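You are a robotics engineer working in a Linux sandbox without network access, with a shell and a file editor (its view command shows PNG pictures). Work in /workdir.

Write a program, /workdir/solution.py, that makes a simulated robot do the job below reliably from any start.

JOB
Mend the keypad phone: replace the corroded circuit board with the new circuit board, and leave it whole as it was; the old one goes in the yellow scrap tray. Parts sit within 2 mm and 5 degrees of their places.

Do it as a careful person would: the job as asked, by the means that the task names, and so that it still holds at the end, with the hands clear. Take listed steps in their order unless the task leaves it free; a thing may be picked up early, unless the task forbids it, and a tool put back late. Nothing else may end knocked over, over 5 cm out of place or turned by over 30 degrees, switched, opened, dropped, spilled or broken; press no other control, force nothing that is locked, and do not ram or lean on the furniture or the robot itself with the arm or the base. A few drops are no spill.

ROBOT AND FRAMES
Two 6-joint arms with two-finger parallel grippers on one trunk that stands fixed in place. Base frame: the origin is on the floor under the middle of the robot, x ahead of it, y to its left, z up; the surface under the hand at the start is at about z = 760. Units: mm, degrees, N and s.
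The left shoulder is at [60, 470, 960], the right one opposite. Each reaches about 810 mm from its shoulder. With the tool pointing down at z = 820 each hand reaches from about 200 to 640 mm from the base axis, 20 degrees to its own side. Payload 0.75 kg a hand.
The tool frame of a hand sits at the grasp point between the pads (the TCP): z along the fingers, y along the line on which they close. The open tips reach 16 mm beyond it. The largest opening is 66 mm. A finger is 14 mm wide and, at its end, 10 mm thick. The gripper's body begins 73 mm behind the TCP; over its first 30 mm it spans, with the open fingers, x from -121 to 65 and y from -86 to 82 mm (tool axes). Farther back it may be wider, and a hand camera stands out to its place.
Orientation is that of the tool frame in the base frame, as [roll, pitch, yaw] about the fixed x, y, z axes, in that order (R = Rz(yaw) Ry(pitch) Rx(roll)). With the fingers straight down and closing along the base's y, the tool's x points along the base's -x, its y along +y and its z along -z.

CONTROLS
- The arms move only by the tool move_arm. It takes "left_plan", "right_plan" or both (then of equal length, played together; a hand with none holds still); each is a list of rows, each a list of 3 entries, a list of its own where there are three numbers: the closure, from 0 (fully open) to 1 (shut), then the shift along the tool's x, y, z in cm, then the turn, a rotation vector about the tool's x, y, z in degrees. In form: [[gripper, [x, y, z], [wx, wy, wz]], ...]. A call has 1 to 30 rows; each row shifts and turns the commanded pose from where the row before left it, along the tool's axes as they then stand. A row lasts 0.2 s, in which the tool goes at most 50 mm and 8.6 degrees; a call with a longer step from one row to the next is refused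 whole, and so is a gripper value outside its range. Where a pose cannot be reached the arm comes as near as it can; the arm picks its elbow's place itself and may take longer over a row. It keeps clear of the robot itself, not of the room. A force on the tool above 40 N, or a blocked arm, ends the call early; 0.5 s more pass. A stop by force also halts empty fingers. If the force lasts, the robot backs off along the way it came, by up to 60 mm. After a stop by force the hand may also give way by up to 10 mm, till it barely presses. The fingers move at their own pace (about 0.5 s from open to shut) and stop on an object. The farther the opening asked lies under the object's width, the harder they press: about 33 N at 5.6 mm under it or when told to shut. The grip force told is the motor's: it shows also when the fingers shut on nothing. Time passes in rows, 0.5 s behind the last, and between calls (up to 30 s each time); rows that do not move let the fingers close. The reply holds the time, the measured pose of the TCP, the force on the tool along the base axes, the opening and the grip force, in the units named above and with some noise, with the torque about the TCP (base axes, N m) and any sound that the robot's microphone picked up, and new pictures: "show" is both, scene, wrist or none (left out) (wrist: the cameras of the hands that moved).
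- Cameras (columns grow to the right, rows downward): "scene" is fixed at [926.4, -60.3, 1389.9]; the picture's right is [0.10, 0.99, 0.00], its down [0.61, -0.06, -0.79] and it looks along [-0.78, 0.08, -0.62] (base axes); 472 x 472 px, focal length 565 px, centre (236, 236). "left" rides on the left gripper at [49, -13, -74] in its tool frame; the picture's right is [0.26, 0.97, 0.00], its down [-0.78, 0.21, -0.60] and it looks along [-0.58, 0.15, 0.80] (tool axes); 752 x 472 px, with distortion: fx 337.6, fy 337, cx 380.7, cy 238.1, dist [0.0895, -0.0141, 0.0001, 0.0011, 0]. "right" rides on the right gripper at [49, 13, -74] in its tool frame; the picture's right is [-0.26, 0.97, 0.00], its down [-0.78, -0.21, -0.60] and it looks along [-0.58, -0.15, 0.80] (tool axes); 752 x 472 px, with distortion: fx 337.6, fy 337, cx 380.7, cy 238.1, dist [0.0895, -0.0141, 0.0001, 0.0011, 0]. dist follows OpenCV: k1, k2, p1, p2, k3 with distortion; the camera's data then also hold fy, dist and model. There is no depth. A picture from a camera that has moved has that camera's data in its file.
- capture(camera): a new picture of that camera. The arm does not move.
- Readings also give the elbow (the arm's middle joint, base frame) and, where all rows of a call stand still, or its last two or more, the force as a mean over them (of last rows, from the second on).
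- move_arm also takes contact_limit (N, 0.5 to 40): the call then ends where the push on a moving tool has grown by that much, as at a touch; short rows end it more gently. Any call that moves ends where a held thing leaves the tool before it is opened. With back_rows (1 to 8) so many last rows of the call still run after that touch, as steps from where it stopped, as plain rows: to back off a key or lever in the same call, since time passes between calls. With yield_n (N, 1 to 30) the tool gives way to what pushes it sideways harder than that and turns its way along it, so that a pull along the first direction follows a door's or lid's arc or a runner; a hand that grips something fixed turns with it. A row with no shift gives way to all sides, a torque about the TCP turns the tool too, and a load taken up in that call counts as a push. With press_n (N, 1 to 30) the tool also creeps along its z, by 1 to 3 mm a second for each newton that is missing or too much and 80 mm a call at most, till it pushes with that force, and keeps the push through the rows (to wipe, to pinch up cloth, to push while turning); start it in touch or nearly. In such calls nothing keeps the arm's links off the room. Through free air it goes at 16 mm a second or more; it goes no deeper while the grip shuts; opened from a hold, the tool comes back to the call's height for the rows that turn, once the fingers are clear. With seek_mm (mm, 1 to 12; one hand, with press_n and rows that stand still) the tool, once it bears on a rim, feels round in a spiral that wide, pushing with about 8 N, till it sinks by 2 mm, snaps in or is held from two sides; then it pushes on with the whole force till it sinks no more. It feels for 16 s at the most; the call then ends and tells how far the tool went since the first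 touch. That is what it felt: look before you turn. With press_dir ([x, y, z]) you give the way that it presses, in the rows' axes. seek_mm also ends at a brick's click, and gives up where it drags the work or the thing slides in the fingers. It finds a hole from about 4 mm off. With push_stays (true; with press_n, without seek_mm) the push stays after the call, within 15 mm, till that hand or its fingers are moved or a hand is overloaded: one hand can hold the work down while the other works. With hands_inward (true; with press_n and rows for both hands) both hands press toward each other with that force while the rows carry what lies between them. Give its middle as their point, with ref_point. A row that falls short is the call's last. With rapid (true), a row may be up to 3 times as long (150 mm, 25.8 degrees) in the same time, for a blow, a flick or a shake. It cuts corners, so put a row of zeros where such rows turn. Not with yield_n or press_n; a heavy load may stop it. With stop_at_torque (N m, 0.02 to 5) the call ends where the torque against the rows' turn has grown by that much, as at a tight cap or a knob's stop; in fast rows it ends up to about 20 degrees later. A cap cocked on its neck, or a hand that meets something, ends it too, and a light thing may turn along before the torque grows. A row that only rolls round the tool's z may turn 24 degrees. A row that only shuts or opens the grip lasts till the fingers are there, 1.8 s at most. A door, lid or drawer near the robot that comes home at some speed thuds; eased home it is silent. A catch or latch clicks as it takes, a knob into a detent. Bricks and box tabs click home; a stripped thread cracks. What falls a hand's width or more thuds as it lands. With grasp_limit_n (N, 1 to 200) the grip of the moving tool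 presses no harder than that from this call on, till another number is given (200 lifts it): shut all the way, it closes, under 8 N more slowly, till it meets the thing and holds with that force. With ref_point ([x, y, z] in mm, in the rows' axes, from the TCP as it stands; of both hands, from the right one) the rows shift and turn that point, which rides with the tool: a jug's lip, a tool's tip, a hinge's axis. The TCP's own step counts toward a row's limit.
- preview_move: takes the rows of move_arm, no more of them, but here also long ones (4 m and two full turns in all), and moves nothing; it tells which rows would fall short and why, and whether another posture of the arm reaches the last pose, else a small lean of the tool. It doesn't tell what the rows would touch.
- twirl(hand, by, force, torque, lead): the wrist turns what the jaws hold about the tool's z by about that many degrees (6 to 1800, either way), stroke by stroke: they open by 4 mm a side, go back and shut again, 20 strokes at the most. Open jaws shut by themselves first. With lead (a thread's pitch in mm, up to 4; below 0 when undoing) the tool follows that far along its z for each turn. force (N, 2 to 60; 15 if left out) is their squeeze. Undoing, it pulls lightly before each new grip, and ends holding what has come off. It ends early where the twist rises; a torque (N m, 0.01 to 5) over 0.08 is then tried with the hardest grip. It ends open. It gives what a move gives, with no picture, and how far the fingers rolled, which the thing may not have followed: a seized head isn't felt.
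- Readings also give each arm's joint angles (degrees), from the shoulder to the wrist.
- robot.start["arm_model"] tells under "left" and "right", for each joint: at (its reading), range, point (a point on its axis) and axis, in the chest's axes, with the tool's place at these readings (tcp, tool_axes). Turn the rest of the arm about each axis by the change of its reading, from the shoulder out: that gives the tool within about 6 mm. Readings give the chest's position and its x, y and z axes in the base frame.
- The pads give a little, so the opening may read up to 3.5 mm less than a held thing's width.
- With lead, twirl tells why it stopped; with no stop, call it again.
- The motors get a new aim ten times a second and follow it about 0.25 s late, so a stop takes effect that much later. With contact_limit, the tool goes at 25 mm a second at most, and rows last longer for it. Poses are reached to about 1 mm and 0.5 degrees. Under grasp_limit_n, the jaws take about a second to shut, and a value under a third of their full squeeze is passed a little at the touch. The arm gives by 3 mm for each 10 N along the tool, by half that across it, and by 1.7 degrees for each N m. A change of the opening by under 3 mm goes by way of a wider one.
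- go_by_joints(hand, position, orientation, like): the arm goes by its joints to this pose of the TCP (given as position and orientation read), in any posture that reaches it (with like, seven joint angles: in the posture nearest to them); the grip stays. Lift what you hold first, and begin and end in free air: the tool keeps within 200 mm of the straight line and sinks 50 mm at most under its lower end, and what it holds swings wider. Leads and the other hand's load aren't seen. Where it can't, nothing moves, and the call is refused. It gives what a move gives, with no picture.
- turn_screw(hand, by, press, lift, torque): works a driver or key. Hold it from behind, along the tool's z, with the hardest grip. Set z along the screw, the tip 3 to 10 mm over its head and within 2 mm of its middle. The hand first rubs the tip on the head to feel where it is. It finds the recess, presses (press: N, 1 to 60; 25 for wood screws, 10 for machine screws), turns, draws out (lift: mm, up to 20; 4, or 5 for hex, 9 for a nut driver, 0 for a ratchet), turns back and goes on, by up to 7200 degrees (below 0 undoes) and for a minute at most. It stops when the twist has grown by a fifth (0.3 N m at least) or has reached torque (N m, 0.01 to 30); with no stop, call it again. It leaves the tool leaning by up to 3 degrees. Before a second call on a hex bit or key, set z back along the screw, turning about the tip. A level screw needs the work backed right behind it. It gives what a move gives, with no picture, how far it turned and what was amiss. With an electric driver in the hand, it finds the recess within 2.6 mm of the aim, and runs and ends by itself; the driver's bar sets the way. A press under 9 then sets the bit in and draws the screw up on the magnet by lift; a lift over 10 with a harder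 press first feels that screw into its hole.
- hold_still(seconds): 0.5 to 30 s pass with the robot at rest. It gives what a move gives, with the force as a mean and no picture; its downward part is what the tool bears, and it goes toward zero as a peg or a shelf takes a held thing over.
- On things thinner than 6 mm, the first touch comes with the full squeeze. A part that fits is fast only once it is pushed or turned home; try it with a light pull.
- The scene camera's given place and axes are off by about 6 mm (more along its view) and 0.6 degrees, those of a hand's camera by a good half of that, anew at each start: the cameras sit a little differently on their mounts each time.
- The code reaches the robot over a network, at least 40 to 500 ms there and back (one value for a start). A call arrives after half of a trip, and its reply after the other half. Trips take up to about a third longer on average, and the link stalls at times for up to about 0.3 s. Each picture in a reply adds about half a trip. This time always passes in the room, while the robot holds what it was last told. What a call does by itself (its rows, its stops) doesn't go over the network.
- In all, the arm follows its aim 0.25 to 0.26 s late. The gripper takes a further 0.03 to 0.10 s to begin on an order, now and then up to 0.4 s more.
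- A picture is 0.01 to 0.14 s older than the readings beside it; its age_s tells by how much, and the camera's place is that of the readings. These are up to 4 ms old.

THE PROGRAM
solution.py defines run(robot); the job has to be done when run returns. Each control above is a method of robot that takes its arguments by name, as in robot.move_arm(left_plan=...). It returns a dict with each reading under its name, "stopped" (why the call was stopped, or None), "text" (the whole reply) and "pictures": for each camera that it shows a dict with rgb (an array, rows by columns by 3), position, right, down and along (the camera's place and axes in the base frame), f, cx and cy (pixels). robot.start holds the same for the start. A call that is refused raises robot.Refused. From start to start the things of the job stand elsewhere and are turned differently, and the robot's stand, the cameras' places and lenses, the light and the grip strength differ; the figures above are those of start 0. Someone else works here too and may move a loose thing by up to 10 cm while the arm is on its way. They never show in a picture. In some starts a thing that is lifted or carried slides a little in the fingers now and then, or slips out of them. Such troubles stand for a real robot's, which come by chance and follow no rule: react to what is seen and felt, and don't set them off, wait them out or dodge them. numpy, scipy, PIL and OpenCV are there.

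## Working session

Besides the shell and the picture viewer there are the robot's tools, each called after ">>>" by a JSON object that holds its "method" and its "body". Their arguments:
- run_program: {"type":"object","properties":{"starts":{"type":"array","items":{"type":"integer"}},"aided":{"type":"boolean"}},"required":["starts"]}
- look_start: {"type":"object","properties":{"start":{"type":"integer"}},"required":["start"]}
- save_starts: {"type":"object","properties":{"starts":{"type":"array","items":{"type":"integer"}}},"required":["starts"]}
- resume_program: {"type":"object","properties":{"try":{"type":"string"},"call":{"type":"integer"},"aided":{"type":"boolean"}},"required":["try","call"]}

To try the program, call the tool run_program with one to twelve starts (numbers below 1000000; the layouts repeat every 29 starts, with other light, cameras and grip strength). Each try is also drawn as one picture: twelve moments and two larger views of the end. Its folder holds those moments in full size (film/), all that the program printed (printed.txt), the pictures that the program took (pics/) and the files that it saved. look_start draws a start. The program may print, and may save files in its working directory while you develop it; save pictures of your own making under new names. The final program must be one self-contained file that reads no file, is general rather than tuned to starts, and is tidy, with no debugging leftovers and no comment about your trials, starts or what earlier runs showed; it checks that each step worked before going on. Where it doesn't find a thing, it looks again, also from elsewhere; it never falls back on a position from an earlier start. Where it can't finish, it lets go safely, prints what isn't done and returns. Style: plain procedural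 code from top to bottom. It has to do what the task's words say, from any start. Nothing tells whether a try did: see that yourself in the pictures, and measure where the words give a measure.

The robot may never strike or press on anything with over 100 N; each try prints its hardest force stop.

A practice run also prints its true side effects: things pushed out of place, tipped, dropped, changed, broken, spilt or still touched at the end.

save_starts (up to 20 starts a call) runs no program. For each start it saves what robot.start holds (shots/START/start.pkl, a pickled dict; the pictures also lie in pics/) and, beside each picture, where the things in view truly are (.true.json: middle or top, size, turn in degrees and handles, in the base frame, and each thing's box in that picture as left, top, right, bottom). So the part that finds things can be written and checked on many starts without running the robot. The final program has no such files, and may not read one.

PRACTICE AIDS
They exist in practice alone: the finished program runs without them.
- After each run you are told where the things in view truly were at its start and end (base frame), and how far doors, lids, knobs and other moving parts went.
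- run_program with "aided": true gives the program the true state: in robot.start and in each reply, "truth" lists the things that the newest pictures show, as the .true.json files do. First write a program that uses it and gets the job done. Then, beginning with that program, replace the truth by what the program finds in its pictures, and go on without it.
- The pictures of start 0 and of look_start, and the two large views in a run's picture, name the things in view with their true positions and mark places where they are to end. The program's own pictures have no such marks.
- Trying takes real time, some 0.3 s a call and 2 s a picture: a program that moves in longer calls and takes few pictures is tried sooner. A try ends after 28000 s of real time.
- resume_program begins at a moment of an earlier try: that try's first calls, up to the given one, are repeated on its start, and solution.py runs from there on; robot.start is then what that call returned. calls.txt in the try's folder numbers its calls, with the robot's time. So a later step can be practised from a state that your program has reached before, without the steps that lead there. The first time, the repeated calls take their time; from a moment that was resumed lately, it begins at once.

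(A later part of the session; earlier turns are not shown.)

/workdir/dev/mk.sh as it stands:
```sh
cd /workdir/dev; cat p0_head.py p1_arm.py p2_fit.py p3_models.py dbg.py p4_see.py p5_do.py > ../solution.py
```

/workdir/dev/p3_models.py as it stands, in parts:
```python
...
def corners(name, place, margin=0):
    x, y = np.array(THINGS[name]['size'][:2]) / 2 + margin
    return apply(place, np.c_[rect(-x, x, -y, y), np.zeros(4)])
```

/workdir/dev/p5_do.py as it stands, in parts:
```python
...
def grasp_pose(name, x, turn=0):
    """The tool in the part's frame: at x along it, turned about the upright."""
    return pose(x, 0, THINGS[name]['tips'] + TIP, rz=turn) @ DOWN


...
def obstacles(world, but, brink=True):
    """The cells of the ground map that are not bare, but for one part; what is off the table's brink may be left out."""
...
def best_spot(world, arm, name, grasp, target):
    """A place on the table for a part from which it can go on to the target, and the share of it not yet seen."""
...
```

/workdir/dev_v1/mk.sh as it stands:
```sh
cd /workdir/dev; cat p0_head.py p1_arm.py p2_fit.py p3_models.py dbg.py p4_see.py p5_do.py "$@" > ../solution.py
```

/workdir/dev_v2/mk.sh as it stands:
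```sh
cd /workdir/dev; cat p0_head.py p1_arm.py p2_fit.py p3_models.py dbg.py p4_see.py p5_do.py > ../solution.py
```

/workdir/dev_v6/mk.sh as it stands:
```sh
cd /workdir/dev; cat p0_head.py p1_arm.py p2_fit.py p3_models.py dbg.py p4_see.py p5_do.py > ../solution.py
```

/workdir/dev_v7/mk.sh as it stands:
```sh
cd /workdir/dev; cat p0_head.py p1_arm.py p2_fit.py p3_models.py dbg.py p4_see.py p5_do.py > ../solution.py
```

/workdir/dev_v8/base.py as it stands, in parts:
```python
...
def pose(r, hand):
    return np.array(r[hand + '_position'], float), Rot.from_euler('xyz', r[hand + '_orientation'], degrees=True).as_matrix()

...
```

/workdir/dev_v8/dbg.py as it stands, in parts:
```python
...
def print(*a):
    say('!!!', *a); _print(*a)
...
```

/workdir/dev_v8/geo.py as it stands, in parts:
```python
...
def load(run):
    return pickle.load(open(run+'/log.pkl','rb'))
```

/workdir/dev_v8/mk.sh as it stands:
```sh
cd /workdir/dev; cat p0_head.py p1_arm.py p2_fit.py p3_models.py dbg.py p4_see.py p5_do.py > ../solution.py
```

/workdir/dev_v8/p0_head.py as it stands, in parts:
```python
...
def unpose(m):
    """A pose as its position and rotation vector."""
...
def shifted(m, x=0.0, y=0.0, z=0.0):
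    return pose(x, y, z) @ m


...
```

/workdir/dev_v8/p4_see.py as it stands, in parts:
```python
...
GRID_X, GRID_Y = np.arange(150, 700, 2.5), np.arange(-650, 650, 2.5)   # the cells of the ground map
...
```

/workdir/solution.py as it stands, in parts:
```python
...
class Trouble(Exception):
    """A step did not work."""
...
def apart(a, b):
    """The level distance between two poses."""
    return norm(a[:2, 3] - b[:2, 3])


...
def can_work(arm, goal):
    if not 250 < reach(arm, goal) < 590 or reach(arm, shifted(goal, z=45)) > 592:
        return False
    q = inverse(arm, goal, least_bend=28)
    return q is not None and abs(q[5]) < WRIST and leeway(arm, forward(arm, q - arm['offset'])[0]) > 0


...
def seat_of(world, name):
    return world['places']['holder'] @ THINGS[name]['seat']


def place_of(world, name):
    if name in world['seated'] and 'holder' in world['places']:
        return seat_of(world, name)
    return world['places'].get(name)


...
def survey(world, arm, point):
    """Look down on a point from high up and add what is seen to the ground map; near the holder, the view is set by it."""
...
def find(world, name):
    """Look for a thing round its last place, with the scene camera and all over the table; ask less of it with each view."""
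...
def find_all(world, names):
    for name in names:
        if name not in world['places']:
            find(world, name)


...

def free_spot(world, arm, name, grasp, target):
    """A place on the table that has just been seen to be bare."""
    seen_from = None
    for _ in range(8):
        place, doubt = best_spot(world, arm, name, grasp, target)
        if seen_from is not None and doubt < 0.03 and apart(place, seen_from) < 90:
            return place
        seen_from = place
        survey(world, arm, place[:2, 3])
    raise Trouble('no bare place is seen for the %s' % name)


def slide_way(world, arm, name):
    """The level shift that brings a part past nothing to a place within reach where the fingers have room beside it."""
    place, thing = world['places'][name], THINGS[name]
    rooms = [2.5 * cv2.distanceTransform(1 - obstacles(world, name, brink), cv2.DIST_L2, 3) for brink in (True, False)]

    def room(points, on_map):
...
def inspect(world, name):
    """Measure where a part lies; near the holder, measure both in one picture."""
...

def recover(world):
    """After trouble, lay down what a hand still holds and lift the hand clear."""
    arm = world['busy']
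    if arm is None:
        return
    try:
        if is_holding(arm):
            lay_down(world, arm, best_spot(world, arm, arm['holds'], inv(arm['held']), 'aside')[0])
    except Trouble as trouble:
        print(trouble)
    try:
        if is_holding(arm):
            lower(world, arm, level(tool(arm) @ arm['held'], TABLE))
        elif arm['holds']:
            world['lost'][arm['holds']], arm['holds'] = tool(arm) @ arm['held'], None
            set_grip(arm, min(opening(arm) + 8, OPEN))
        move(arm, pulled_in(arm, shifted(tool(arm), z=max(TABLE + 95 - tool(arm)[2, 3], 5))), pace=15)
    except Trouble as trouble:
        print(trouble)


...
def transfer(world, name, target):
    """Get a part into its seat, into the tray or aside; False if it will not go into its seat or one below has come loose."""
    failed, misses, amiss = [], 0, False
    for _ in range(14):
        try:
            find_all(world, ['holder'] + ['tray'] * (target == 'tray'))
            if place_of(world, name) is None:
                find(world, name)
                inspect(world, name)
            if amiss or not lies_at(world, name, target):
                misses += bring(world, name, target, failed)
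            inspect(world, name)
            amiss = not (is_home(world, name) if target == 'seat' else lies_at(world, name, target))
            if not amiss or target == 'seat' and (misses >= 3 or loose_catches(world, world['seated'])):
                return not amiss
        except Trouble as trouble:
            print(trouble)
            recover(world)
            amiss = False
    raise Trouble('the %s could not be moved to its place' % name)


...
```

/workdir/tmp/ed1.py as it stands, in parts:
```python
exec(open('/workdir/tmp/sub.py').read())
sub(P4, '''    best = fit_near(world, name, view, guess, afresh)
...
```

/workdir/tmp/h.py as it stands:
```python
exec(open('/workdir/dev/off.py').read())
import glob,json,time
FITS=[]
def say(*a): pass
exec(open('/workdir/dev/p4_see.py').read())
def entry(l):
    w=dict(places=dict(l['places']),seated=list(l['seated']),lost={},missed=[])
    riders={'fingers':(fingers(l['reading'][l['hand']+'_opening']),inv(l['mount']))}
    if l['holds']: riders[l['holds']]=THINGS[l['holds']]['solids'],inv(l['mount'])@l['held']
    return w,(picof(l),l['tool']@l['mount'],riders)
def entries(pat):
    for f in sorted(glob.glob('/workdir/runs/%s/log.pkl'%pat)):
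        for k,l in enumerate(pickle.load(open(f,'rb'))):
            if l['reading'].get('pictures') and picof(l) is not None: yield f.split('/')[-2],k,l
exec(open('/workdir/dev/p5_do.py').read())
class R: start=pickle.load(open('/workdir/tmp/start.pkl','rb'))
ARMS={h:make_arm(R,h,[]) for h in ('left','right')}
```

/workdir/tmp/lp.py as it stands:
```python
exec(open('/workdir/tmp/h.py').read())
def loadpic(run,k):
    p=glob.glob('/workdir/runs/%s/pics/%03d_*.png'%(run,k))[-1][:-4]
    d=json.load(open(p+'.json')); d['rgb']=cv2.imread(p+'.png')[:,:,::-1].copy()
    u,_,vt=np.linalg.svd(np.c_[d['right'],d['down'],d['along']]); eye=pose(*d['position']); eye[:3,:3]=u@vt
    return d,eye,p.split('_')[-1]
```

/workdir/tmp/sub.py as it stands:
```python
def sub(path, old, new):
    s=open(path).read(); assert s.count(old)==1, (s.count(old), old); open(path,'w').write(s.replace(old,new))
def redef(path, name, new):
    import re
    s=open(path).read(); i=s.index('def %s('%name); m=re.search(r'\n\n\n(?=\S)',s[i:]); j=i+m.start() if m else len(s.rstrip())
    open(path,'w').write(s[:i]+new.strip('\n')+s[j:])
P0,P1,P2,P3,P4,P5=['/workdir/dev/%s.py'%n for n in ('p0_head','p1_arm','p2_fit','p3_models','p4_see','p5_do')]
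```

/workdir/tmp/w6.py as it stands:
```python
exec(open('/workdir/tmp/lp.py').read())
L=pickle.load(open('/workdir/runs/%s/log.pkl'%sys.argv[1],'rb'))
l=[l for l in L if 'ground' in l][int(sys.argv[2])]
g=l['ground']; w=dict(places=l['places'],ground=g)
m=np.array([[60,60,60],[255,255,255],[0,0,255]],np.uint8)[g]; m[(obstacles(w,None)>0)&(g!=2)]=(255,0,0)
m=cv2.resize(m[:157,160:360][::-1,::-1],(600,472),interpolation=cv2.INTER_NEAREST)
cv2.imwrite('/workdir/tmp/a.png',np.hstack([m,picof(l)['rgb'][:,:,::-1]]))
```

>>> {"method": "run_program", "body": {"starts": [168,169,170,171,172,173,174,175,176,177,178,179]}}

```text
start 168: the program ran to its end; ended at 659 s after 196 calls; force stops 0; side effects: none; picture: runs/051_start168/film.png
truly, at the start (base frame, mm): new circuit board middle [451.0, 209.0, 763.0], turned 109.0 degrees; inner frame middle [450.0, -50.0, 792.0], turned -90.0 degrees; blue back cover middle [450.0, -50.0, 798.0], turned -90.0 degrees; yellow scrap tray top [450.0, -215.0, 764.0], turned -90.0 degrees; board rest middle [450.0, 95.0, 765.0], turned -90.0 degrees; yellow scrap tray middle [450.0, -215.0, 771.0], turned -90.0 degrees; keypad phone holder middle [450.0, -50.0, 774.0], turned -90.0 degrees; charging plug middle [523.0, -380.0, 763.0], turned -90.0 degrees; charging cable middle [491.0, -463.0, 763.0]; phone with a flat battery middle [650.0, -310.0, 764.0], turned 90.0 degrees; spare battery middle [665.0, -240.0, 763.0], turned -90.0 degrees; spare battery middle [665.0, -175.0, 763.0], turned -90.0 degrees; spare battery middle [665.0, -110.0, 763.0], turned -90.0 degrees
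truly, at the end (base frame, mm): new circuit board middle [450.0, -49.0, 789.0], turned -90.0 degrees; inner frame middle [450.0, -50.0, 792.0], turned -90.0 degrees; blue back cover middle [450.0, -50.0, 798.0], turned -90.0 degrees; corroded circuit board middle [449.0, -216.0, 767.0], turned -90.0 degrees; yellow scrap tray top [450.0, -215.0, 764.0], turned -90.0 degrees; yellow scrap tray middle [450.0, -215.0, 771.0], turned -90.0 degrees; charging cable middle [491.0, -463.0, 763.0]; charging plug middle [523.0, -380.0, 763.0], turned -90.0 degrees; board rest middle [450.0, 95.0, 765.0], turned -90.0 degrees; keypad phone holder middle [450.0, -50.0, 774.0], turned -90.0 degrees; phone with a flat battery middle [650.0, -310.0, 764.0], turned 90.0 degrees
truly, parts that move: warming plate key slides from 0 (shut) to 2 (open) mm: -0 at the start, -0 to -0 on the way, -0 at the end
the right hand was stopped: stopped in row 8 (right hand): the held thing left the tool; the commanded pose is now the measured one
the right hand was stopped: stopped in row 10 (right hand): the held thing left the tool; the commanded pose is now the measured one
The phone is mended and the old board is in the tray.

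start 169: the program ran to its end; ended at 461 s after 153 calls; force stops 0; side effects: none; picture: runs/051_start169/film.png
truly, at the start (base frame, mm): new circuit board middle [442.0, 239.0, 765.0], turned 90.0 degrees; inner frame middle [350.0, 50.0, 792.0], turned -90.0 degrees; blue back cover middle [350.0, 50.0, 798.0], turned -90.0 degrees; yellow scrap tray top [350.0, -115.0, 764.0], turned -90.0 degrees; yellow scrap tray middle [350.0, -115.0, 771.0], turned -90.0 degrees; keypad phone holder middle [350.0, 50.0, 774.0], turned -90.0 degrees; board rest middle [432.0, 191.0, 765.0], turned -104.0 degrees; spare battery middle [565.0, -75.0, 763.0], turned -90.0 degrees; spare battery middle [565.0, -10.0, 763.0], turned -90.0 degrees; charging plug middle [423.0, -280.0, 763.0], turned -90.0 degrees; spare battery middle [565.0, -140.0, 763.0], turned -90.0 degrees; phone with a flat battery middle [550.0, -210.0, 764.0], turned 90.0 degrees; charging cable middle [391.0, -363.0, 763.0]
truly, at the end (base frame, mm): inner frame middle [350.0, 48.0, 792.0], turned -90.0 degrees; blue back cover middle [350.0, 48.0, 798.0], turned -90.0 degrees; corroded circuit board middle [349.0, -113.0, 767.0], turned -90.0 degrees; yellow scrap tray top [350.0, -115.0, 764.0], turned -90.0 degrees; charging cable middle [391.0, -363.0, 763.0]; charging plug middle [423.0, -280.0, 763.0], turned -90.0 degrees; board rest middle [432.0, 191.0, 765.0], turned -104.0 degrees; yellow scrap tray middle [350.0, -115.0, 771.0], turned -90.0 degrees; bench charger middle [490.0, -510.0, 777.0], turned -90.0 degrees; phone with a flat battery middle [550.0, -210.0, 764.0], turned 90.0 degrees; keypad phone holder middle [350.0, 48.0, 774.0], turned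 -90.0 degrees; warming plate key middle [610.0, -440.0, 788.0], slid to -0.0 (shut 0.0, open 2.0); spare battery middle [565.0, -140.0, 763.0], turned -90.0 degrees
truly, parts that move: warming plate key slides from 0 (shut) to 2 (open) mm: -0 at the start, -0 to -0 on the way, -0 at the end; short tweezers leg turns from 0 (shut) to 3 (open) degrees: -0 at the start, -0 to -0 on the way, -0 at the end
The phone is mended and the old board is in the tray.

start 170: the program ran to its end; ended at 599 s after 168 calls; force stops 0; side effects: none; picture: runs/051_start170/film.png
truly, at the start (base frame, mm): new circuit board middle [385.0, 235.0, 769.0], turned 27.0 degrees; inner frame middle [400.0, 50.0, 792.0], turned -90.0 degrees; blue back cover middle [400.0, 50.0, 798.0], turned -90.0 degrees; yellow scrap tray top [400.0, -115.0, 764.0], turned -90.0 degrees; yellow scrap tray middle [400.0, -115.0, 771.0], turned -90.0 degrees; keypad phone holder middle [400.0, 50.0, 774.0], turned -90.0 degrees; board rest middle [447.0, 185.0, 765.0], turned -119.0 degrees; charging plug middle [473.0, -280.0, 763.0], turned -90.0 degrees; spare battery middle [615.0, -75.0, 763.0], turned -90.0 degrees; spare battery middle [615.0, -140.0, 763.0], turned -90.0 degrees; spare battery middle [615.0, -10.0, 763.0], turned -90.0 degrees; phone with a flat battery middle [600.0, -210.0, 764.0], turned 90.0 degrees; charging cable middle [441.0, -363.0, 763.0]
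truly, at the end (base frame, mm): inner frame middle [400.0, 49.0, 792.0], turned -90.0 degrees; blue back cover middle [400.0, 49.0, 798.0], turned -90.0 degrees; corroded circuit board middle [399.0, -116.0, 767.0], turned -90.0 degrees; yellow scrap tray top [400.0, -119.0, 764.0], turned -90.0 degrees; charging cable middle [441.0, -363.0, 763.0]; charging plug middle [473.0, -280.0, 763.0], turned -90.0 degrees; board rest middle [447.0, 185.0, 765.0], turned -119.0 degrees; yellow scrap tray middle [400.0, -119.0, 771.0], turned -90.0 degrees; keypad phone holder middle [400.0, 49.0, 774.0], turned -90.0 degrees; bench charger middle [540.0, -510.0, 777.0], turned -90.0 degrees; phone with a flat battery middle [600.0, -210.0, 764.0], turned 90.0 degrees; warming plate key middle [660.0, -440.0, 788.0], slid to -0.0 (shut 0.0, open 2.0)
truly, parts that move: warming plate key slides from 0 (shut) to 2 (open) mm: -0 at the start, -0 to -0 on the way, -0 at the end
the frame is not where it was
The phone is mended and the old board is in the tray.

start 171: the program ran to its end; ended at 502 s after 154 calls; force stops 0; side effects: none; picture: runs/051_start171/film.png
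truly, at the start (base frame, mm): new circuit board middle [435.0, 167.0, 765.0], turned -146.0 degrees; inner frame middle [350.0, 0.0, 792.0], turned -90.0 degrees; blue back cover middle [350.0, 0.0, 798.0], turned -90.0 degrees; yellow scrap tray top [350.0, -165.0, 764.0], turned -90.0 degrees; yellow scrap tray middle [350.0, -165.0, 771.0], turned -90.0 degrees; keypad phone holder middle [350.0, 0.0, 774.0], turned -90.0 degrees; board rest middle [350.0, 145.0, 765.0], turned -90.0 degrees; charging plug middle [423.0, -330.0, 763.0], turned -90.0 degrees; spare battery middle [565.0, -125.0, 763.0], turned -90.0 degrees; spare battery middle [565.0, -190.0, 763.0], turned -90.0 degrees; phone with a flat battery middle [550.0, -260.0, 764.0], turned 90.0 degrees; spare battery middle [565.0, -60.0, 763.0], turned -90.0 degrees; charging cable middle [391.0, -413.0, 763.0]
truly, at the end (base frame, mm): inner frame middle [350.0, -1.0, 792.0], turned -90.0 degrees; blue back cover middle [350.0, -1.0, 798.0], turned -90.0 degrees; corroded circuit board middle [350.0, -163.0, 767.0], turned -90.0 degrees; yellow scrap tray top [350.0, -165.0, 764.0], turned -90.0 degrees; charging cable middle [391.0, -413.0, 763.0]; charging plug middle [423.0, -330.0, 763.0], turned -90.0 degrees; yellow scrap tray middle [350.0, -165.0, 771.0], turned -90.0 degrees; board rest middle [350.0, 145.0, 765.0], turned -90.0 degrees; phone with a flat battery middle [550.0, -260.0, 764.0], turned 90.0 degrees; bench charger middle [490.0, -560.0, 777.0], turned -90.0 degrees; spare battery middle [565.0, -190.0, 763.0], turned -90.0 degrees; keypad phone holder middle [350.0, -1.0, 774.0], turned -90.0 degrees; warming plate key middle [610.0, -490.0, 788.0], slid to -0.0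 (shut 0.0, open 2.0); spare battery middle [565.0, -125.0, 763.0], turned -90.0 degrees; screen warming plate middle [680.0, -420.0, 797.0], turned -90.0 degrees
truly, parts that move: warming plate key slides from 0 (shut) to 2 (open) mm: -0 at the start, -0 to -0 on the way, -0 at the end; short tweezers leg turns from 0 (shut) to 3 (open) degrees: -0 at the start, -0 to -0 on the way, -0 at the end
The phone is mended and the old board is in the tray.

start 172: the program ran to its end; ended at 584 s after 166 calls; force stops 0; side effects: none; picture: runs/051_start172/film.png
truly, at the start (base frame, mm): new circuit board middle [449.0, 185.0, 769.0], turned 140.0 degrees; inner frame middle [350.0, 0.0, 792.0], turned -90.0 degrees; blue back cover middle [350.0, 0.0, 798.0], turned -90.0 degrees; yellow scrap tray top [350.0, -165.0, 764.0], turned -90.0 degrees; yellow scrap tray middle [350.0, -165.0, 771.0], turned -90.0 degrees; keypad phone holder middle [350.0, 0.0, 774.0], turned -90.0 degrees; board rest middle [426.0, 130.0, 765.0], turned -114.0 degrees; charging plug middle [423.0, -330.0, 763.0], turned -90.0 degrees; spare battery middle [565.0, -190.0, 763.0], turned -90.0 degrees; spare battery middle [565.0, -125.0, 763.0], turned -90.0 degrees; phone with a flat battery middle [550.0, -260.0, 764.0], turned 90.0 degrees; spare battery middle [565.0, -60.0, 763.0], turned -90.0 degrees; charging cable middle [391.0, -413.0, 763.0]; finger cot box middle [690.0, 344.0, 778.0], turned -61.0 degrees; screen warming plate middle [680.0, -420.0, 797.0], turned -90.0 degrees; warming plate key middle [610.0, -490.0, 788.0], slid to -0.0 (shut 0.0, open 2.0)
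truly, at the end (base frame, mm): inner frame middle [350.0, 0.0, 792.0], turned -90.0 degrees; blue back cover middle [350.0, 0.0, 798.0], turned -90.0 degrees; corroded circuit board middle [348.0, -165.0, 767.0], turned -90.0 degrees; yellow scrap tray top [348.0, -166.0, 764.0], turned -90.0 degrees; charging cable middle [391.0, -413.0, 763.0]; charging plug middle [423.0, -330.0, 763.0], turned -90.0 degrees; yellow scrap tray middle [348.0, -166.0, 771.0], turned -90.0 degrees; board rest middle [426.0, 130.0, 765.0], turned -114.0 degrees; phone with a flat battery middle [550.0, -260.0, 764.0], turned 90.0 degrees; bench charger middle [490.0, -560.0, 777.0], turned -90.0 degrees; spare battery middle [565.0, -190.0, 763.0], turned -90.0 degrees; keypad phone holder middle [350.0, 0.0, 774.0], turned -90.0 degrees; warming plate key middle [610.0, -490.0, 788.0], slid to -0.0 (shut 0.0, open 2.0); spare battery middle [565.0, -125.0, 763.0], turned -90.0 degrees
truly, parts that move: warming plate key slides from 0 (shut) to 2 (open) mm: -0 at the start, -0 to -0 on the way, -0 at the end; short tweezers leg turns from 0 (shut) to 3 (open) degrees: -0 at the start, -0 to -0 on the way, -0 at the end
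The phone is mended and the old board is in the tray.

start 173: the program ran to its end; ended at 1823 s after 215 calls; force stops 0; side effects: none; picture: runs/051_start173/film.png
truly, at the start (base frame, mm): new circuit board middle [333.0, 112.0, 772.0], turned -141.0 degrees; inner frame middle [350.0, -50.0, 792.0], turned -90.0 degrees; blue back cover middle [350.0, -50.0, 798.0], turned -90.0 degrees; yellow scrap tray top [350.0, -215.0, 764.0], turned -90.0 degrees; yellow scrap tray middle [350.0, -215.0, 771.0], turned -90.0 degrees; board rest middle [291.0, 95.0, 765.0], turned -59.0 degrees; charging plug middle [423.0, -380.0, 763.0], turned -90.0 degrees; keypad phone holder middle [350.0, -50.0, 774.0], turned -90.0 degrees; phone with a flat battery middle [550.0, -310.0, 764.0], turned 90.0 degrees; spare battery middle [565.0, -240.0, 763.0], turned -90.0 degrees; charging cable middle [391.0, -463.0, 763.0]; spare battery middle [565.0, -175.0, 763.0], turned -90.0 degrees; spare battery middle [565.0, -110.0, 763.0], turned -90.0 degrees; screen warming plate middle [680.0, -470.0, 797.0], turned -90.0 degrees; bench charger middle [490.0, -610.0, 777.0], turned -90.0 degrees
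truly, at the end (base frame, mm): new circuit board middle [319.0, 97.0, 774.0], turned -133.0 degrees; keypad phone battery middle [495.0, -395.0, 764.0], turned -90.0 degrees; inner frame middle [477.0, -202.0, 765.0], turned 0.0 degrees; blue back cover middle [390.0, -317.0, 765.0], turned -90.0 degrees; corroded circuit board middle [351.0, -213.0, 767.0], turned -90.0 degrees; yellow scrap tray top [350.0, -215.0, 764.0], turned -90.0 degrees; yellow scrap tray middle [350.0, -215.0, 771.0], turned -90.0 degrees; charging plug middle [423.0, -380.0, 763.0], turned -90.0 degrees; charging cable middle [391.0, -463.0, 763.0]; phone with a flat battery middle [550.0, -310.0, 764.0], turned 90.0 degrees; board rest middle [287.0, 92.0, 765.0], turned -60.0 degrees; spare battery middle [565.0, -240.0, 763.0], turned -90.0 degrees; keypad phone holder middle [350.0, -49.0, 774.0], turned -90.0 degrees; spare battery middle [565.0, -175.0, 763.0], turned -90.0 degrees; bench charger middle [490.0, -610.0, 777.0], turned -90.0 degrees; spare battery middle [565.0, -110.0, 763.0], turned -90.0 degrees
truly, parts that move: warming plate key slides from 0 (shut) to 2 (open) mm: -0 at the start, -0 to -0 on the way, -0 at the end
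the right hand was stopped: stopped in row 6 (right hand): the held thing left the tool; the commanded pose is now the measured one
the fingers missed the new board
no bare place is seen for the new board
no bare place is seen for the new board
no bare place is seen for the new board
no bare place is seen for the new board
no bare place is seen for the new board
no bare place is seen for the new board
no bare place is seen for the new board
no bare place is seen for the new board
no bare place is seen for the new board
no bare place is seen for the new board
no bare place is seen for the new board
no bare place is seen for the new board
no bare place is seen for the new board
the new board could not be moved to its place
Not done: fit the new board and close the phone

start 174: the program ran to its end; ended at 608 s after 183 calls; force stops 0; side effects: none; picture: runs/051_start174/film.png
truly, at the start (base frame, mm): new circuit board middle [463.0, 187.0, 765.0], turned 151.0 degrees; inner frame middle [350.0, -50.0, 792.0], turned -90.0 degrees; blue back cover middle [350.0, -50.0, 798.0], turned -90.0 degrees; yellow scrap tray top [350.0, -215.0, 764.0], turned -90.0 degrees; yellow scrap tray middle [350.0, -215.0, 771.0], turned -90.0 degrees; keypad phone holder middle [350.0, -50.0, 774.0], turned -90.0 degrees; board rest middle [431.0, 101.0, 765.0], turned -63.0 degrees; spare battery middle [565.0, -175.0, 763.0], turned -90.0 degrees; spare battery middle [565.0, -240.0, 763.0], turned -90.0 degrees; charging plug middle [423.0, -380.0, 763.0], turned -90.0 degrees; phone with a flat battery middle [550.0, -310.0, 764.0], turned 90.0 degrees; spare battery middle [565.0, -110.0, 763.0], turned -90.0 degrees; charging cable middle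 [391.0, -463.0, 763.0]; screen warming plate middle [680.0, -470.0, 797.0], turned -90.0 degrees
truly, at the end (base frame, mm): new circuit board middle [350.0, -51.0, 789.0], turned -90.0 degrees; inner frame middle [350.0, -50.0, 792.0], turned -90.0 degrees; blue back cover middle [350.0, -50.0, 798.0], turned -90.0 degrees; corroded circuit board middle [348.0, -215.0, 767.0], turned -90.0 degrees; yellow scrap tray top [350.0, -215.0, 764.0], turned -90.0 degrees; yellow scrap tray middle [350.0, -215.0, 771.0], turned -90.0 degrees; charging plug middle [423.0, -380.0, 763.0], turned -90.0 degrees; charging cable middle [391.0, -463.0, 763.0]; phone with a flat battery middle [550.0, -310.0, 764.0], turned 90.0 degrees; board rest middle [431.0, 101.0, 765.0], turned -63.0 degrees; keypad phone holder middle [350.0, -50.0, 774.0], turned -90.0 degrees; spare battery middle [565.0, -240.0, 763.0], turned -90.0 degrees; spare battery middle [565.0, -175.0, 763.0], turned -90.0 degrees; bench charger middle [490.0, -610.0, 777.0], turned -90.0 degrees; spare battery middle [565.0, -110.0, 763.0], turned -90.0 degrees
truly, parts that move: warming plate key slides from 0 (shut) to 2 (open) mm: -0 at the start, -0 to -0 on the way, -0 at the end
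the right hand was stopped: stopped in row 7 (right hand): the held thing left the tool; the commanded pose is now the measured one
The phone is mended and the old board is in the tray.

start 175: the program ran to its end; ended at 535 s after 186 calls; force stops 0; side effects: none; picture: runs/051_start175/film.png
truly, at the start (base frame, mm): new circuit board middle [396.0, 181.0, 769.0], turned -37.0 degrees; inner frame middle [350.0, 50.0, 792.0], turned -90.0 degrees; blue back cover middle [350.0, 50.0, 798.0], turned -90.0 degrees; yellow scrap tray top [350.0, -115.0, 764.0], turned -90.0 degrees; yellow scrap tray middle [350.0, -115.0, 771.0], turned -90.0 degrees; board rest middle [327.0, 171.0, 765.0], turned -79.0 degrees; keypad phone holder middle [350.0, 50.0, 774.0], turned -90.0 degrees; charging plug middle [423.0, -280.0, 763.0], turned -90.0 degrees; spare battery middle [565.0, -75.0, 763.0], turned -90.0 degrees; spare battery middle [565.0, -140.0, 763.0], turned -90.0 degrees; phone with a flat battery middle [550.0, -210.0, 764.0], turned 90.0 degrees; spare battery middle [565.0, -10.0, 763.0], turned -90.0 degrees; charging cable middle [391.0, -363.0, 763.0]
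truly, at the end (base frame, mm): inner frame middle [350.0, 50.0, 792.0], turned -90.0 degrees; blue back cover middle [350.0, 50.0, 798.0], turned -90.0 degrees; corroded circuit board middle [348.0, -116.0, 766.0], turned -88.0 degrees; yellow scrap tray top [350.0, -119.0, 764.0], turned -90.0 degrees; charging cable middle [391.0, -363.0, 763.0]; board rest middle [327.0, 171.0, 765.0], turned -79.0 degrees; yellow scrap tray middle [350.0, -119.0, 771.0], turned -90.0 degrees; bench charger middle [490.0, -510.0, 777.0], turned -90.0 degrees; keypad phone holder middle [350.0, 50.0, 774.0], turned -90.0 degrees; phone with a flat battery middle [550.0, -210.0, 764.0], turned 90.0 degrees; warming plate key middle [610.0, -440.0, 788.0], slid to -0.0 (shut 0.0, open 2.0); spare battery middle [565.0, -140.0, 763.0], turned -90.0 degrees; screen warming plate middle [680.0, -370.0, 797.0], turned -90.0 degrees
truly, parts that move: warming plate key slides from 0 (shut) to 2 (open) mm: -0 at the start, -0 to -0 on the way, -0 at the end; short tweezers leg turns from 0 (shut) to 3 (open) degrees: -0 at the start, -0 to -0 on the way, -0 at the end
the cover is not where it was
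The phone is mended and the old board is in the tray.

start 176: the program ran to its end; ended at 546 s after 161 calls; force stops 0; side effects: none; picture: runs/051_start176/film.png
truly, at the start (base frame, mm): new circuit board middle [318.0, 139.0, 763.0], turned -88.0 degrees; inner frame middle [350.0, 50.0, 792.0], turned -90.0 degrees; blue back cover middle [350.0, 50.0, 798.0], turned -90.0 degrees; yellow scrap tray top [350.0, -115.0, 764.0], turned -90.0 degrees; board rest middle [350.0, 195.0, 765.0], turned -90.0 degrees; yellow scrap tray middle [350.0, -115.0, 771.0], turned -90.0 degrees; keypad phone holder middle [350.0, 50.0, 774.0], turned -90.0 degrees; charging plug middle [423.0, -280.0, 763.0], turned -90.0 degrees; spare battery middle [565.0, -75.0, 763.0], turned -90.0 degrees; spare battery middle [565.0, -140.0, 763.0], turned -90.0 degrees; phone with a flat battery middle [550.0, -210.0, 764.0], turned 90.0 degrees; spare battery middle [565.0, -10.0, 763.0], turned -90.0 degrees; charging cable middle [391.0, -363.0, 763.0]
truly, at the end (base frame, mm): inner frame middle [350.0, 49.0, 792.0], turned -90.0 degrees; blue back cover middle [350.0, 49.0, 798.0], turned -90.0 degrees; corroded circuit board middle [350.0, -113.0, 767.0], turned -89.0 degrees; yellow scrap tray top [350.0, -112.0, 764.0], turned -91.0 degrees; charging cable middle [391.0, -363.0, 763.0]; charging plug middle [423.0, -280.0, 763.0], turned -90.0 degrees; board rest middle [350.0, 193.0, 765.0], turned -88.0 degrees; yellow scrap tray middle [350.0, -112.0, 771.0], turned -91.0 degrees; bench charger middle [490.0, -510.0, 777.0], turned -90.0 degrees; phone with a flat battery middle [550.0, -210.0, 764.0], turned 90.0 degrees; keypad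 phone holder middle [350.0, 49.0, 774.0], turned -90.0 degrees; spare battery middle [565.0, -140.0, 763.0], turned -90.0 degrees; warming plate key middle [610.0, -440.0, 788.0], slid to -0.0 (shut 0.0, open 2.0)
truly, parts that move: warming plate key slides from 0 (shut) to 2 (open) mm: -0 at the start, -0 to -0 on the way, -0 at the end
The phone is mended and the old board is in the tray.

start 177: the program ran to its end; ended at 588 s after 184 calls; force stops 0; side effects: none; picture: runs/051_start177/film.png
truly, at the start (base frame, mm): new circuit board middle [366.0, 192.0, 772.0], turned 136.0 degrees; inner frame middle [350.0, 50.0, 792.0], turned -90.0 degrees; blue back cover middle [350.0, 50.0, 798.0], turned -90.0 degrees; yellow scrap tray top [350.0, -115.0, 764.0], turned -90.0 degrees; keypad phone holder middle [350.0, 50.0, 774.0], turned -90.0 degrees; board rest middle [409.0, 217.0, 765.0], turned -92.0 degrees; yellow scrap tray middle [350.0, -115.0, 771.0], turned -90.0 degrees; spare battery middle [565.0, -10.0, 763.0], turned -90.0 degrees; charging plug middle [423.0, -280.0, 763.0], turned -90.0 degrees; spare battery middle [565.0, -75.0, 763.0], turned -90.0 degrees; spare battery middle [565.0, -140.0, 763.0], turned -90.0 degrees; phone with a flat battery middle [550.0, -210.0, 764.0], turned 90.0 degrees; charging cable middle [391.0, -363.0, 763.0]
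truly, at the end (base frame, mm): inner frame middle [350.0, 49.0, 792.0], turned -90.0 degrees; blue back cover middle [350.0, 49.0, 798.0], turned -90.0 degrees; corroded circuit board middle [348.0, -113.0, 767.0], turned -88.0 degrees; yellow scrap tray top [350.0, -114.0, 764.0], turned -90.0 degrees; charging cable middle [391.0, -363.0, 763.0]; charging plug middle [423.0, -280.0, 763.0], turned -90.0 degrees; board rest middle [408.0, 217.0, 765.0], turned -92.0 degrees; yellow scrap tray middle [350.0, -114.0, 771.0], turned -90.0 degrees; bench charger middle [490.0, -510.0, 777.0], turned -90.0 degrees; keypad phone holder middle [350.0, 49.0, 774.0], turned -90.0 degrees; phone with a flat battery middle [550.0, -210.0, 764.0], turned 90.0 degrees; warming plate key middle [610.0, -440.0, 788.0], slid to -0.0 (shut 0.0, open 2.0); spare battery middle [565.0, -140.0, 763.0], turned -90.0 degrees; screen warming plate middle [680.0, -370.0, 797.0], turned -90.0 degrees
truly, parts that move: warming plate key slides from 0 (shut) to 2 (open) mm: -0 at the start, -0 to -0 on the way, -0 at the end
The phone is mended and the old board is in the tray.

start 178: the program ran to its end; ended at 525 s after 176 calls; force stops 0; side effects: none; picture: runs/051_start178/film.png
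truly, at the start (base frame, mm): new circuit board middle [444.0, 224.0, 769.0], turned -42.0 degrees; inner frame middle [350.0, 50.0, 792.0], turned -90.0 degrees; blue back cover middle [350.0, 50.0, 798.0], turned -90.0 degrees; yellow scrap tray top [350.0, -115.0, 764.0], turned -90.0 degrees; board rest middle [443.0, 170.0, 765.0], turned -110.0 degrees; yellow scrap tray middle [350.0, -115.0, 771.0], turned -90.0 degrees; keypad phone holder middle [350.0, 50.0, 774.0], turned -90.0 degrees; charging plug middle [423.0, -280.0, 763.0], turned -90.0 degrees; finger cot box middle [690.0, 394.0, 778.0], turned -61.0 degrees; spare battery middle [565.0, -75.0, 763.0], turned -90.0 degrees; spare battery middle [565.0, -10.0, 763.0], turned -90.0 degrees; spare battery middle [565.0, -140.0, 763.0], turned -90.0 degrees; phone with a flat battery middle [550.0, -210.0, 764.0], turned 90.0 degrees; rubber band middle [734.0, 244.0, 761.0]; charging cable middle [391.0, -363.0, 763.0]
truly, at the end (base frame, mm): inner frame middle [350.0, 50.0, 792.0], turned -90.0 degrees; blue back cover middle [350.0, 50.0, 798.0], turned -90.0 degrees; corroded circuit board middle [352.0, -116.0, 767.0], turned -90.0 degrees; yellow scrap tray top [350.0, -115.0, 764.0], turned -90.0 degrees; charging cable middle [391.0, -363.0, 763.0]; charging plug middle [423.0, -280.0, 763.0], turned -90.0 degrees; board rest middle [443.0, 170.0, 765.0], turned -110.0 degrees; yellow scrap tray middle [350.0, -115.0, 771.0], turned -90.0 degrees; bench charger middle [490.0, -510.0, 777.0], turned -90.0 degrees; keypad phone holder middle [350.0, 50.0, 774.0], turned -90.0 degrees; phone with a flat battery middle [550.0, -210.0, 764.0], turned 90.0 degrees; warming plate key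 middle [610.0, -440.0, 788.0], slid to -0.0 (shut 0.0, open 2.0); spare battery middle [565.0, -140.0, 763.0], turned -90.0 degrees; screen warming plate middle [680.0, -370.0, 797.0], turned -90.0 degrees
truly, parts that move: warming plate key slides from 0 (shut) to 2 (open) mm: -0 at the start, -0 to -0 on the way, -0 at the end
The phone is mended and the old board is in the tray.

start 179: the program ran to its end; ended at 577 s after 178 calls; force stops 0; side effects: none; picture: runs/051_start179/film.png
truly, at the start (base frame, mm): new circuit board middle [472.0, 174.0, 768.0], turned 139.0 degrees; inner frame middle [450.0, -50.0, 792.0], turned -90.0 degrees; blue back cover middle [450.0, -50.0, 798.0], turned -90.0 degrees; yellow scrap tray top [450.0, -215.0, 764.0], turned -90.0 degrees; board rest middle [425.0, 102.0, 765.0], turned -73.0 degrees; keypad phone holder middle [450.0, -50.0, 774.0], turned -90.0 degrees; yellow scrap tray middle [450.0, -215.0, 771.0], turned -90.0 degrees; charging plug middle [523.0, -380.0, 763.0], turned -90.0 degrees
truly, at the end (base frame, mm): new circuit board middle [450.0, -50.0, 789.0], turned -90.0 degrees; inner frame middle [450.0, -50.0, 792.0], turned -90.0 degrees; blue back cover middle [450.0, -50.0, 798.0], turned -90.0 degrees; corroded circuit board middle [450.0, -215.0, 767.0], turned -90.0 degrees; yellow scrap tray top [450.0, -215.0, 764.0], turned -90.0 degrees; yellow scrap tray middle [450.0, -215.0, 771.0], turned -90.0 degrees; charging plug middle [523.0, -380.0, 763.0], turned -90.0 degrees; charging cable middle [491.0, -463.0, 763.0]; board rest middle [425.0, 102.0, 765.0], turned -73.0 degrees; keypad phone holder middle [450.0, -50.0, 774.0], turned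 -90.0 degrees; phone with a flat battery middle [650.0, -310.0, 764.0], turned 90.0 degrees
truly, parts that move: warming plate key slides from 0 (shut) to 2 (open) mm: -0 at the start, -0 to -0 on the way, -0 at the end
The phone is mended and the old board is in the tray.
```

```bash
cd /workdir; awk '/PLAN new board/{f=1} f' runs/051_start173/trace.txt | sed -E 's/F \[[^]]*\] o//' | cut -c1-170 | head -48; python tmp/w6.py 051_start173 -1
```

```text
PLAN new board seat left -12 0 table 5.0 short 0.0
anchor [ 1.1  0.3  1.7 -0.7 -0.1 -0. ]
 68  326 l survey [315.6  78.4 997.6   0.    0.3 -55.2]  66.0   hol 0.87/0.81 
 69  336 l look   [-38.9 -30.2  80.   18.7  -2.   -1. ]  48.2   new 0.95/0.90 res 0.87/0.93 new 0.95/0.90 new board moved 5 slope 19.0
 70  339 l take21 [-0.3 -0.6 22.5 -0.1  0.   0.1]  48.2   new 0.90/0.90 
 71  341 l take6  [ 2.3 -0.2  7.6 -0.1 -0.4  0.2]  48.2   new 0.92/0.91 
 72  343 l take0  [ 0.1 -0.4  1.9  0.  -0.1  0.3]  48.2   new 0.91/0.90 
 73  344 l take0  [ 0.3 -0.9  1.8 -0.2 -0.1  0.1]  48.2   new 0.92/0.91 
 74  346 l grip   [313.4 122.4 790.4 -16.4  10.4 -50.7]  0.0   
!!! the fingers missed the new board
PLAN new board seat left 12 0 table 4.4 short 0.0
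anchor [ 0.5  1.1  1.6 -0.6  0.1 -0. ]
 75  359 l survey [314.1  78.9 993.6   0.6   0.8 -55.4]  65.5   hol 0.86/0.81 
anchor [-0.   1.2  1.2 -0.6  0.1 -0.1]
 76  373 l survey [ 314.9   77.6 1001.6   -0.2   -0.6  -55.2]  65.5   hol 0.88/0.82 
anchor [ 0.8  1.5  1.1 -0.6 -0.   0. ]
 77  391 l survey [ 315.6   79.  1003.5   -0.2   -0.4  -55. ]  65.5   hol 0.87/0.82 
anchor [ 0.5  0.8  1.5 -0.7  0.  -0. ]
 78  410 l survey [316.1  78.2 999.4   0.1   0.2 -55. ]  65.5   hol 0.86/0.81 
anchor [ 0.5  0.7  1.6 -0.7 -0.  -0. ]
 79  426 l survey [ 316.5   77.7 1001.1   -0.1   -0.1  -55. ]  65.5   hol 0.88/0.83 
anchor [ 0.1  1.6  0.7 -0.5  0.  -0. ]
 80  442 l survey [ 316.2   78.1 1001.4   -0.1   -0.1  -55. ]  65.5   hol 0.88/0.83 
anchor [ 0.8  1.4  1.8 -0.6 -0.   0. ]
 81  456 l survey [ 316.2   78.1 1003.8   -0.1   -0.2  -55. ]  65.5   hol 0.87/0.81 
anchor [ 0.7  1.3  1.3 -0.6  0.  -0.1]
 82  469 l survey [315.9  78.5 998.6  -0.1  -0.1 -55.4]  65.5   hol 0.86/0.82 
!!! no bare place is seen for the new board
PLAN new board seat left 12 0 table 4.4 short 0.0
anchor [ 0.8  1.1  1.1 -0.6 -0.1 -0. ]
 83  483 l survey [ 317.    78.4 1001.5   -0.2   -0.4  -55.3]  65.5   hol 0.87/0.82 
anchor [ 0.7  1.3  1.2 -0.6 -0.  -0. ]
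 84  495 l survey [ 315.7   78.8 1000.5   -0.1   -0.1  -55.4]  65.5   hol 0.87/0.82 
anchor [ 1.2  1.3  1.7 -0.6 -0.1 -0. ]
 85  506 l survey [ 315.3   78.5 1001.     0.    -0.2  -55.1]  65.5   hol 0.87/0.82 
anchor [ 1.2  1.5  1.1 -0.6 -0.1  0. ]
 86  517 l survey [315.   78.3 999.6   0.   -0.1 -55.1]  65.5   hol 0.87/0.82 
anchor [ 1.5  1.2  1.8 -0.6 -0.   0. ]
 87  529 l survey [ 315.1   78.3 1001.2    0.    -0.1  -55.1]  65.5   hol 0.87/0.81 
anchor [ 1.2  1.4  1.5 -0.6  0.  -0. ]
 88  542 l survey [ 315.1   78.2 1001.4    0.     0.   -55.1]  65.5   hol 0.87/0.80 
anchor [ 1.1  1.3  1.5 -0.7 -0.1  0. ]
 89  554 l survey [ 315.5   77.6 1000.9   -0.1   -0.1  -55.1]  65.5   hol 0.88/0.83 
anchor [ 0.9  1.3  1.2 -0.6  0.  -0. ]
 90  566 l survey [ 315.8   77.3 1000.6   -0.1   -0.1  -55.1]  65.5   hol 0.87/0.82 
!!! no bare place is seen for the new board
PLAN new board seat left 12 0 table 4.4 short 0.0
anchor [ 1.1  0.8  1.5 -0.7 -0.1 -0. ]
```

View /workdir/tmp/a.png

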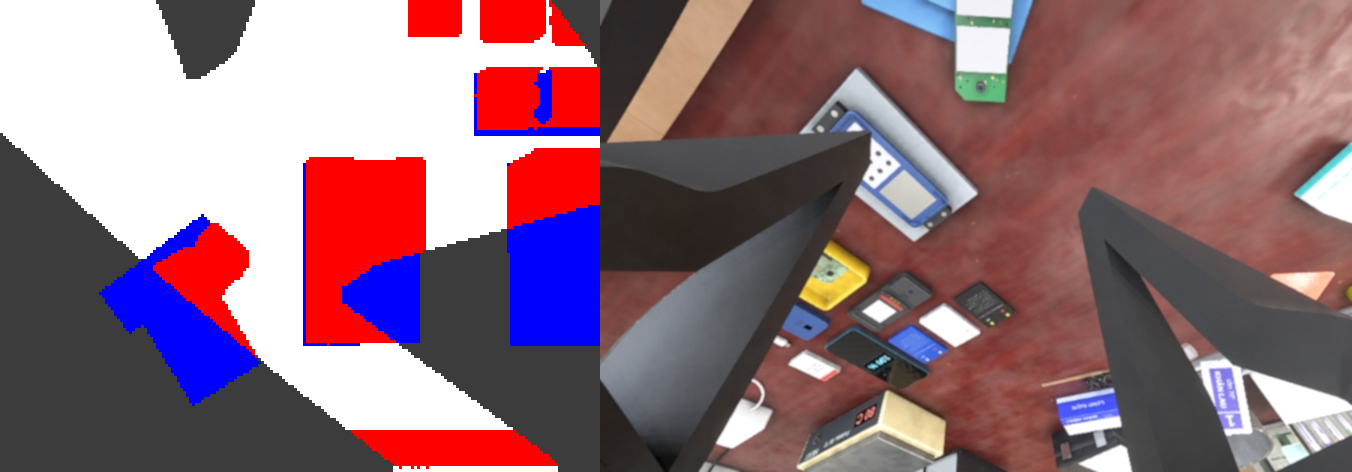

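```bash
cd /workdir; grep -E "^base|^spot" runs/051_start173/trace.txt; cat > tmp/s3.py <<'E'
exec(open('/workdir/tmp/lp.py').read())
def note(*a,**k): pass
import re,copy
def arms_for(run,L,k):
    arms=copy.deepcopy({h:{a:b for a,b in ARMS[h].items() if a not in('robot','reading')} for h in ARMS})
    for t in open('/workdir/runs/%s/trace.txt'%run):
        m=re.match(r'base (\w+) \[(.*?)\]',t)
        if m:
            s=np.array(m.group(2).split(),float); a=arms[m.group(1)]; a['points']=a['points']+s; a['tool']=shifted(a['tool'],*s)
    for l in L[:k+1]: arms[l['hand']]['offset']=l['offset']
    return arms
if __name__=='__main__':
  run='051_start173'; L=pickle.load(open('/workdir/runs/%s/log.pkl'%run,'rb'))
  for k in (68,75,80):
    l=L[k]; arms=arms_for(run,L,k)
    print(k,{n:unpose(p)[[0,1,5]].round().tolist() for n,p in l['places'].items() if n in('holder','rest','new board','tray')})
    for x in (-20,-12,12,20,28):
      for turn in (0,180):
        w=dict(places=dict(l['places']),ground=l['ground'].copy(),seated=l['seated'],arms=arms,busy=arms['left'])
        try:
            p,d=best_spot(w,arms['left'],'new board',grasp_pose('new board',x,turn),'seat')
            print('  ',x,turn,unpose(p)[[0,1,5]].round(),'%.2f'%d,'reset' if (w['ground']==0).all() else '')
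        except Trouble as t: print('  ',x,turn,t)
E
python tmp/s3.py
```

```text
base left [-18.7   1.4   0. ] holder [331.2 -52.2 760.    0.    0.    0.3]
base right [-15.4  -1.1   0. ] holder [ 331.2  -52.2  760.     0.     0.  -179.7]
spot [ 370. -320.] 0.27931417665544694
spot [ 472.5 -397.5] 0.27931417665544694
spot [ 455.  -207.5] 90.27931417665548
68 {'holder': [331.0, -52.0, 0.0], 'tray': [330.0, -218.0, 0.0], 'new board': [313.0, 110.0, -51.0], 'rest': [273.0, 92.0, 31.0]}
   -20 0 [348.  32.   0.] -0.00 
   -20 180 [348.  32.   0.] -0.00 
   -12 0 [348.  32.   0.] -0.00 
   -12 180 [348.  32.   0.] -0.00 
   12 0 [348.  32.   0.] -0.00 
   12 180 [348.  32.   0.] -0.00 
   20 0 [348.  32.   0.] -0.00 
   20 180 [348.  32.   0.] -0.00 
   28 0 [348.  32.   0.] -0.00 
   28 180 [348.  32.   0.] -0.00 
75 {'holder': [331.0, -52.0, 0.0], 'tray': [330.0, -218.0, 0.0], 'new board': [315.0, 110.0, -51.0], 'rest': [273.0, 92.0, 31.0]}
   -20 0 [348.  32.   0.] 1.00 reset
   -20 180 [348.  32.   0.] 1.00 reset
   -12 0 [348.  32.   0.] 1.00 reset
   -12 180 [348.  32.   0.] 1.00 reset
   12 0 [348.  32.   0.] 1.00 reset
   12 180 [348.  32.   0.] 1.00 reset
   20 0 [348.  32.   0.] 1.00 reset
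   20 180 [348.  32.   0.] 1.00 reset
   28 0 [348.  32.   0.] 1.00 reset
   28 180 [348.  32.   0.] 1.00 reset
80 {'holder': [331.0, -52.0, 0.0], 'tray': [330.0, -218.0, 0.0], 'new board': [315.0, 110.0, -51.0], 'rest': [273.0, 92.0, 31.0]}
   -20 0 [348.  32.   0.] 1.00 reset
   -20 180 [348.  32.   0.] 1.00 reset
   -12 0 [348.  32.   0.] 1.00 reset
   -12 180 [348.  32.   0.] 1.00 reset
   12 0 [348.  32.   0.] 1.00 reset
   12 180 [348.  32.   0.] 1.00 reset
   20 0 [348.  32.   0.] 1.00 reset
   20 180 [348.  32.   0.] 1.00 reset
   28 0 [348.  32.   0.] 1.00 reset
   28 180 [348.  32.   0.] 1.00 reset
```

```bash
cd /workdir; cat > tmp/s4.py <<'E'
__name__='x'
exec(open('/workdir/tmp/s3.py').read())
run='051_start173'; L=pickle.load(open('/workdir/runs/%s/log.pkl'%run,'rb')); ims=[]
for k in (68,75):
    l=L[k]; arms=arms_for(run,L,k); g=l['ground']; w=dict(places=l['places'],ground=g)
    ob=obstacles(w,'new board')
    m=np.array([[60,60,60],[255,255,255],[0,0,255]],np.uint8)[g]; m[(ob>0)&(g!=2)]=(255,0,0); m[(ob==0)&(g==2)]=(0,255,255)
    m=cv2.resize(m,None,fx=5,fy=5,interpolation=cv2.INTER_NEAREST)
    px=lambda p:(((p[:,1::-1]-[GRID_Y[0],GRID_X[0]])/2.5+.5)*5).astype(np.int32)
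    cv2.polylines(m,[px(corners('new board',l['places']['new board']))],True,(0,0,0))
    cv2.polylines(m,[px(corners('new board',pose(348,32)))],True,(0,160,0))
    for a in arms.values(): cv2.circle(m,tuple(px(a['points'][1:2])[0].tolist()),int(580*2),(0,160,160),1)
    ims.append(m[0:650,1000:1650][::-1,::-1])
cv2.imwrite('/workdir/tmp/a.png',np.hstack(ims))
E
python tmp/s4.py
```

```text
(no output)
```

View /workdir/tmp/a.png

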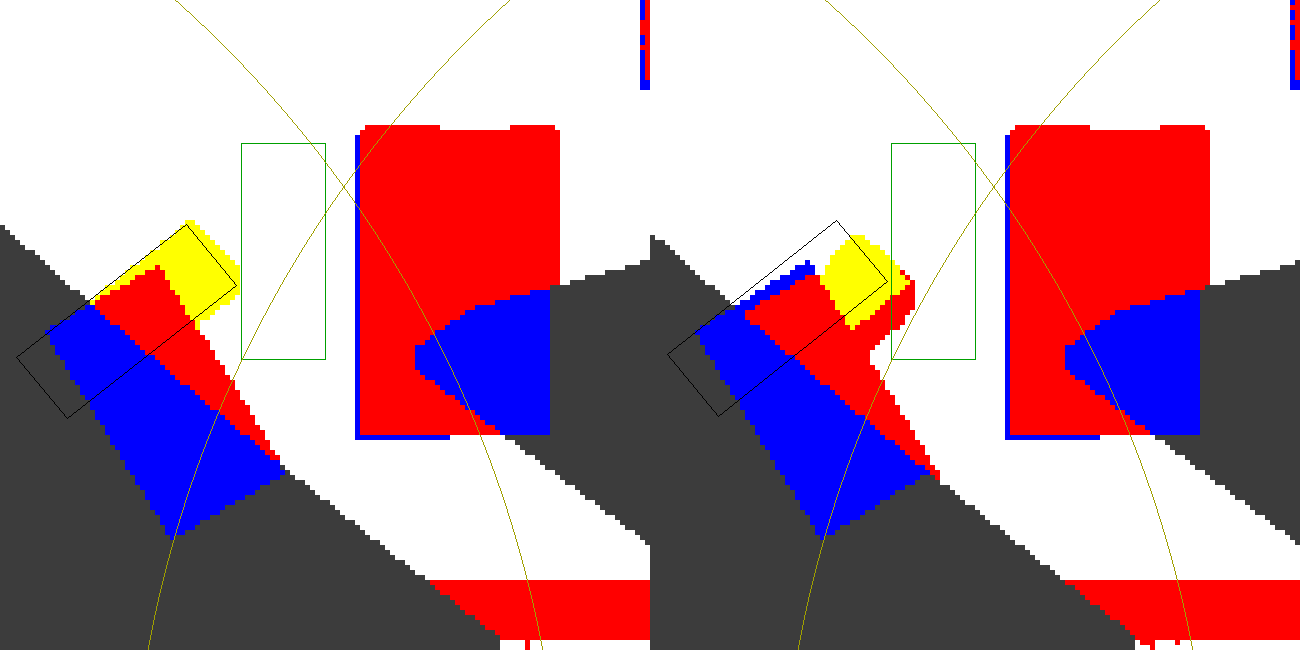

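```bash
cd /workdir; cat > tmp/ed.py <<'E'
exec(open('/workdir/tmp/sub.py').read())
redef(P5,'free_spot','''def free_spot(world, arm, name, grasp, target):
    """A place on the table that has just been seen to be bare or, for want of one, on the open phone near the part's seat."""
    seen_from = None
    for _ in range(8):
        place, doubt = best_spot(world, arm, name, grasp, target)
        if seen_from is not None and doubt < 0.03 and apart(place, seen_from) < 90:
            return place
        seen_from = place
        survey(world, arm, place[:2, 3])
    seat = seat_of(world, name)
    inward = arm['points'][1, :2] - seat[:2, 3]
    for length in range(0, 22, 2) if target == 'seat' else ():
        place = shifted(seat, *inward * length / norm(inward))
        if can_work(arm, place @ grasp):
            return place
    raise Trouble('no bare place is seen for the %s' % name)
''')
sub(P5,"""    failed, misses, amiss = [], 0, False
    for _ in range(14):
        try:
            find_all(world, ['holder'] + ['tray'] * (target == 'tray'))
            if place_of(world, name) is None:
                find(world, name)
                inspect(world, name)
""","""    failed, misses, amiss, unsure = [], 0, False, False
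    for _ in range(14):
        try:
            find_all(world, ['holder'] + ['tray'] * (target == 'tray'))
            if name not in world['seated'] and (unsure or name not in world['places']):
                find_all(world, [name])
                inspect(world, name)
            unsure = False
""")
sub(P5,"""            recover(world)
            amiss = False
""","""            recover(world)
            amiss, unsure = False, True
""")
E
python tmp/ed.py; sh dev/mk.sh; cat > tmp/scen_perch.py <<'E'


_best_spot = best_spot
def best_spot(world, arm, name, grasp, target):
    place, doubt = _best_spot(world, arm, name, grasp, target)
    if name == 'new board' and not world.get('forced', 0) >= 8:
        world['forced'] = world.get('forced', 0) + 1
        doubt = 1.0
    return place, doubt
E
cat tmp/scen_perch.py >> solution.py; python -c "import ast;ast.parse(open('/workdir/solution.py').read())"
```

```text
(no output)
```

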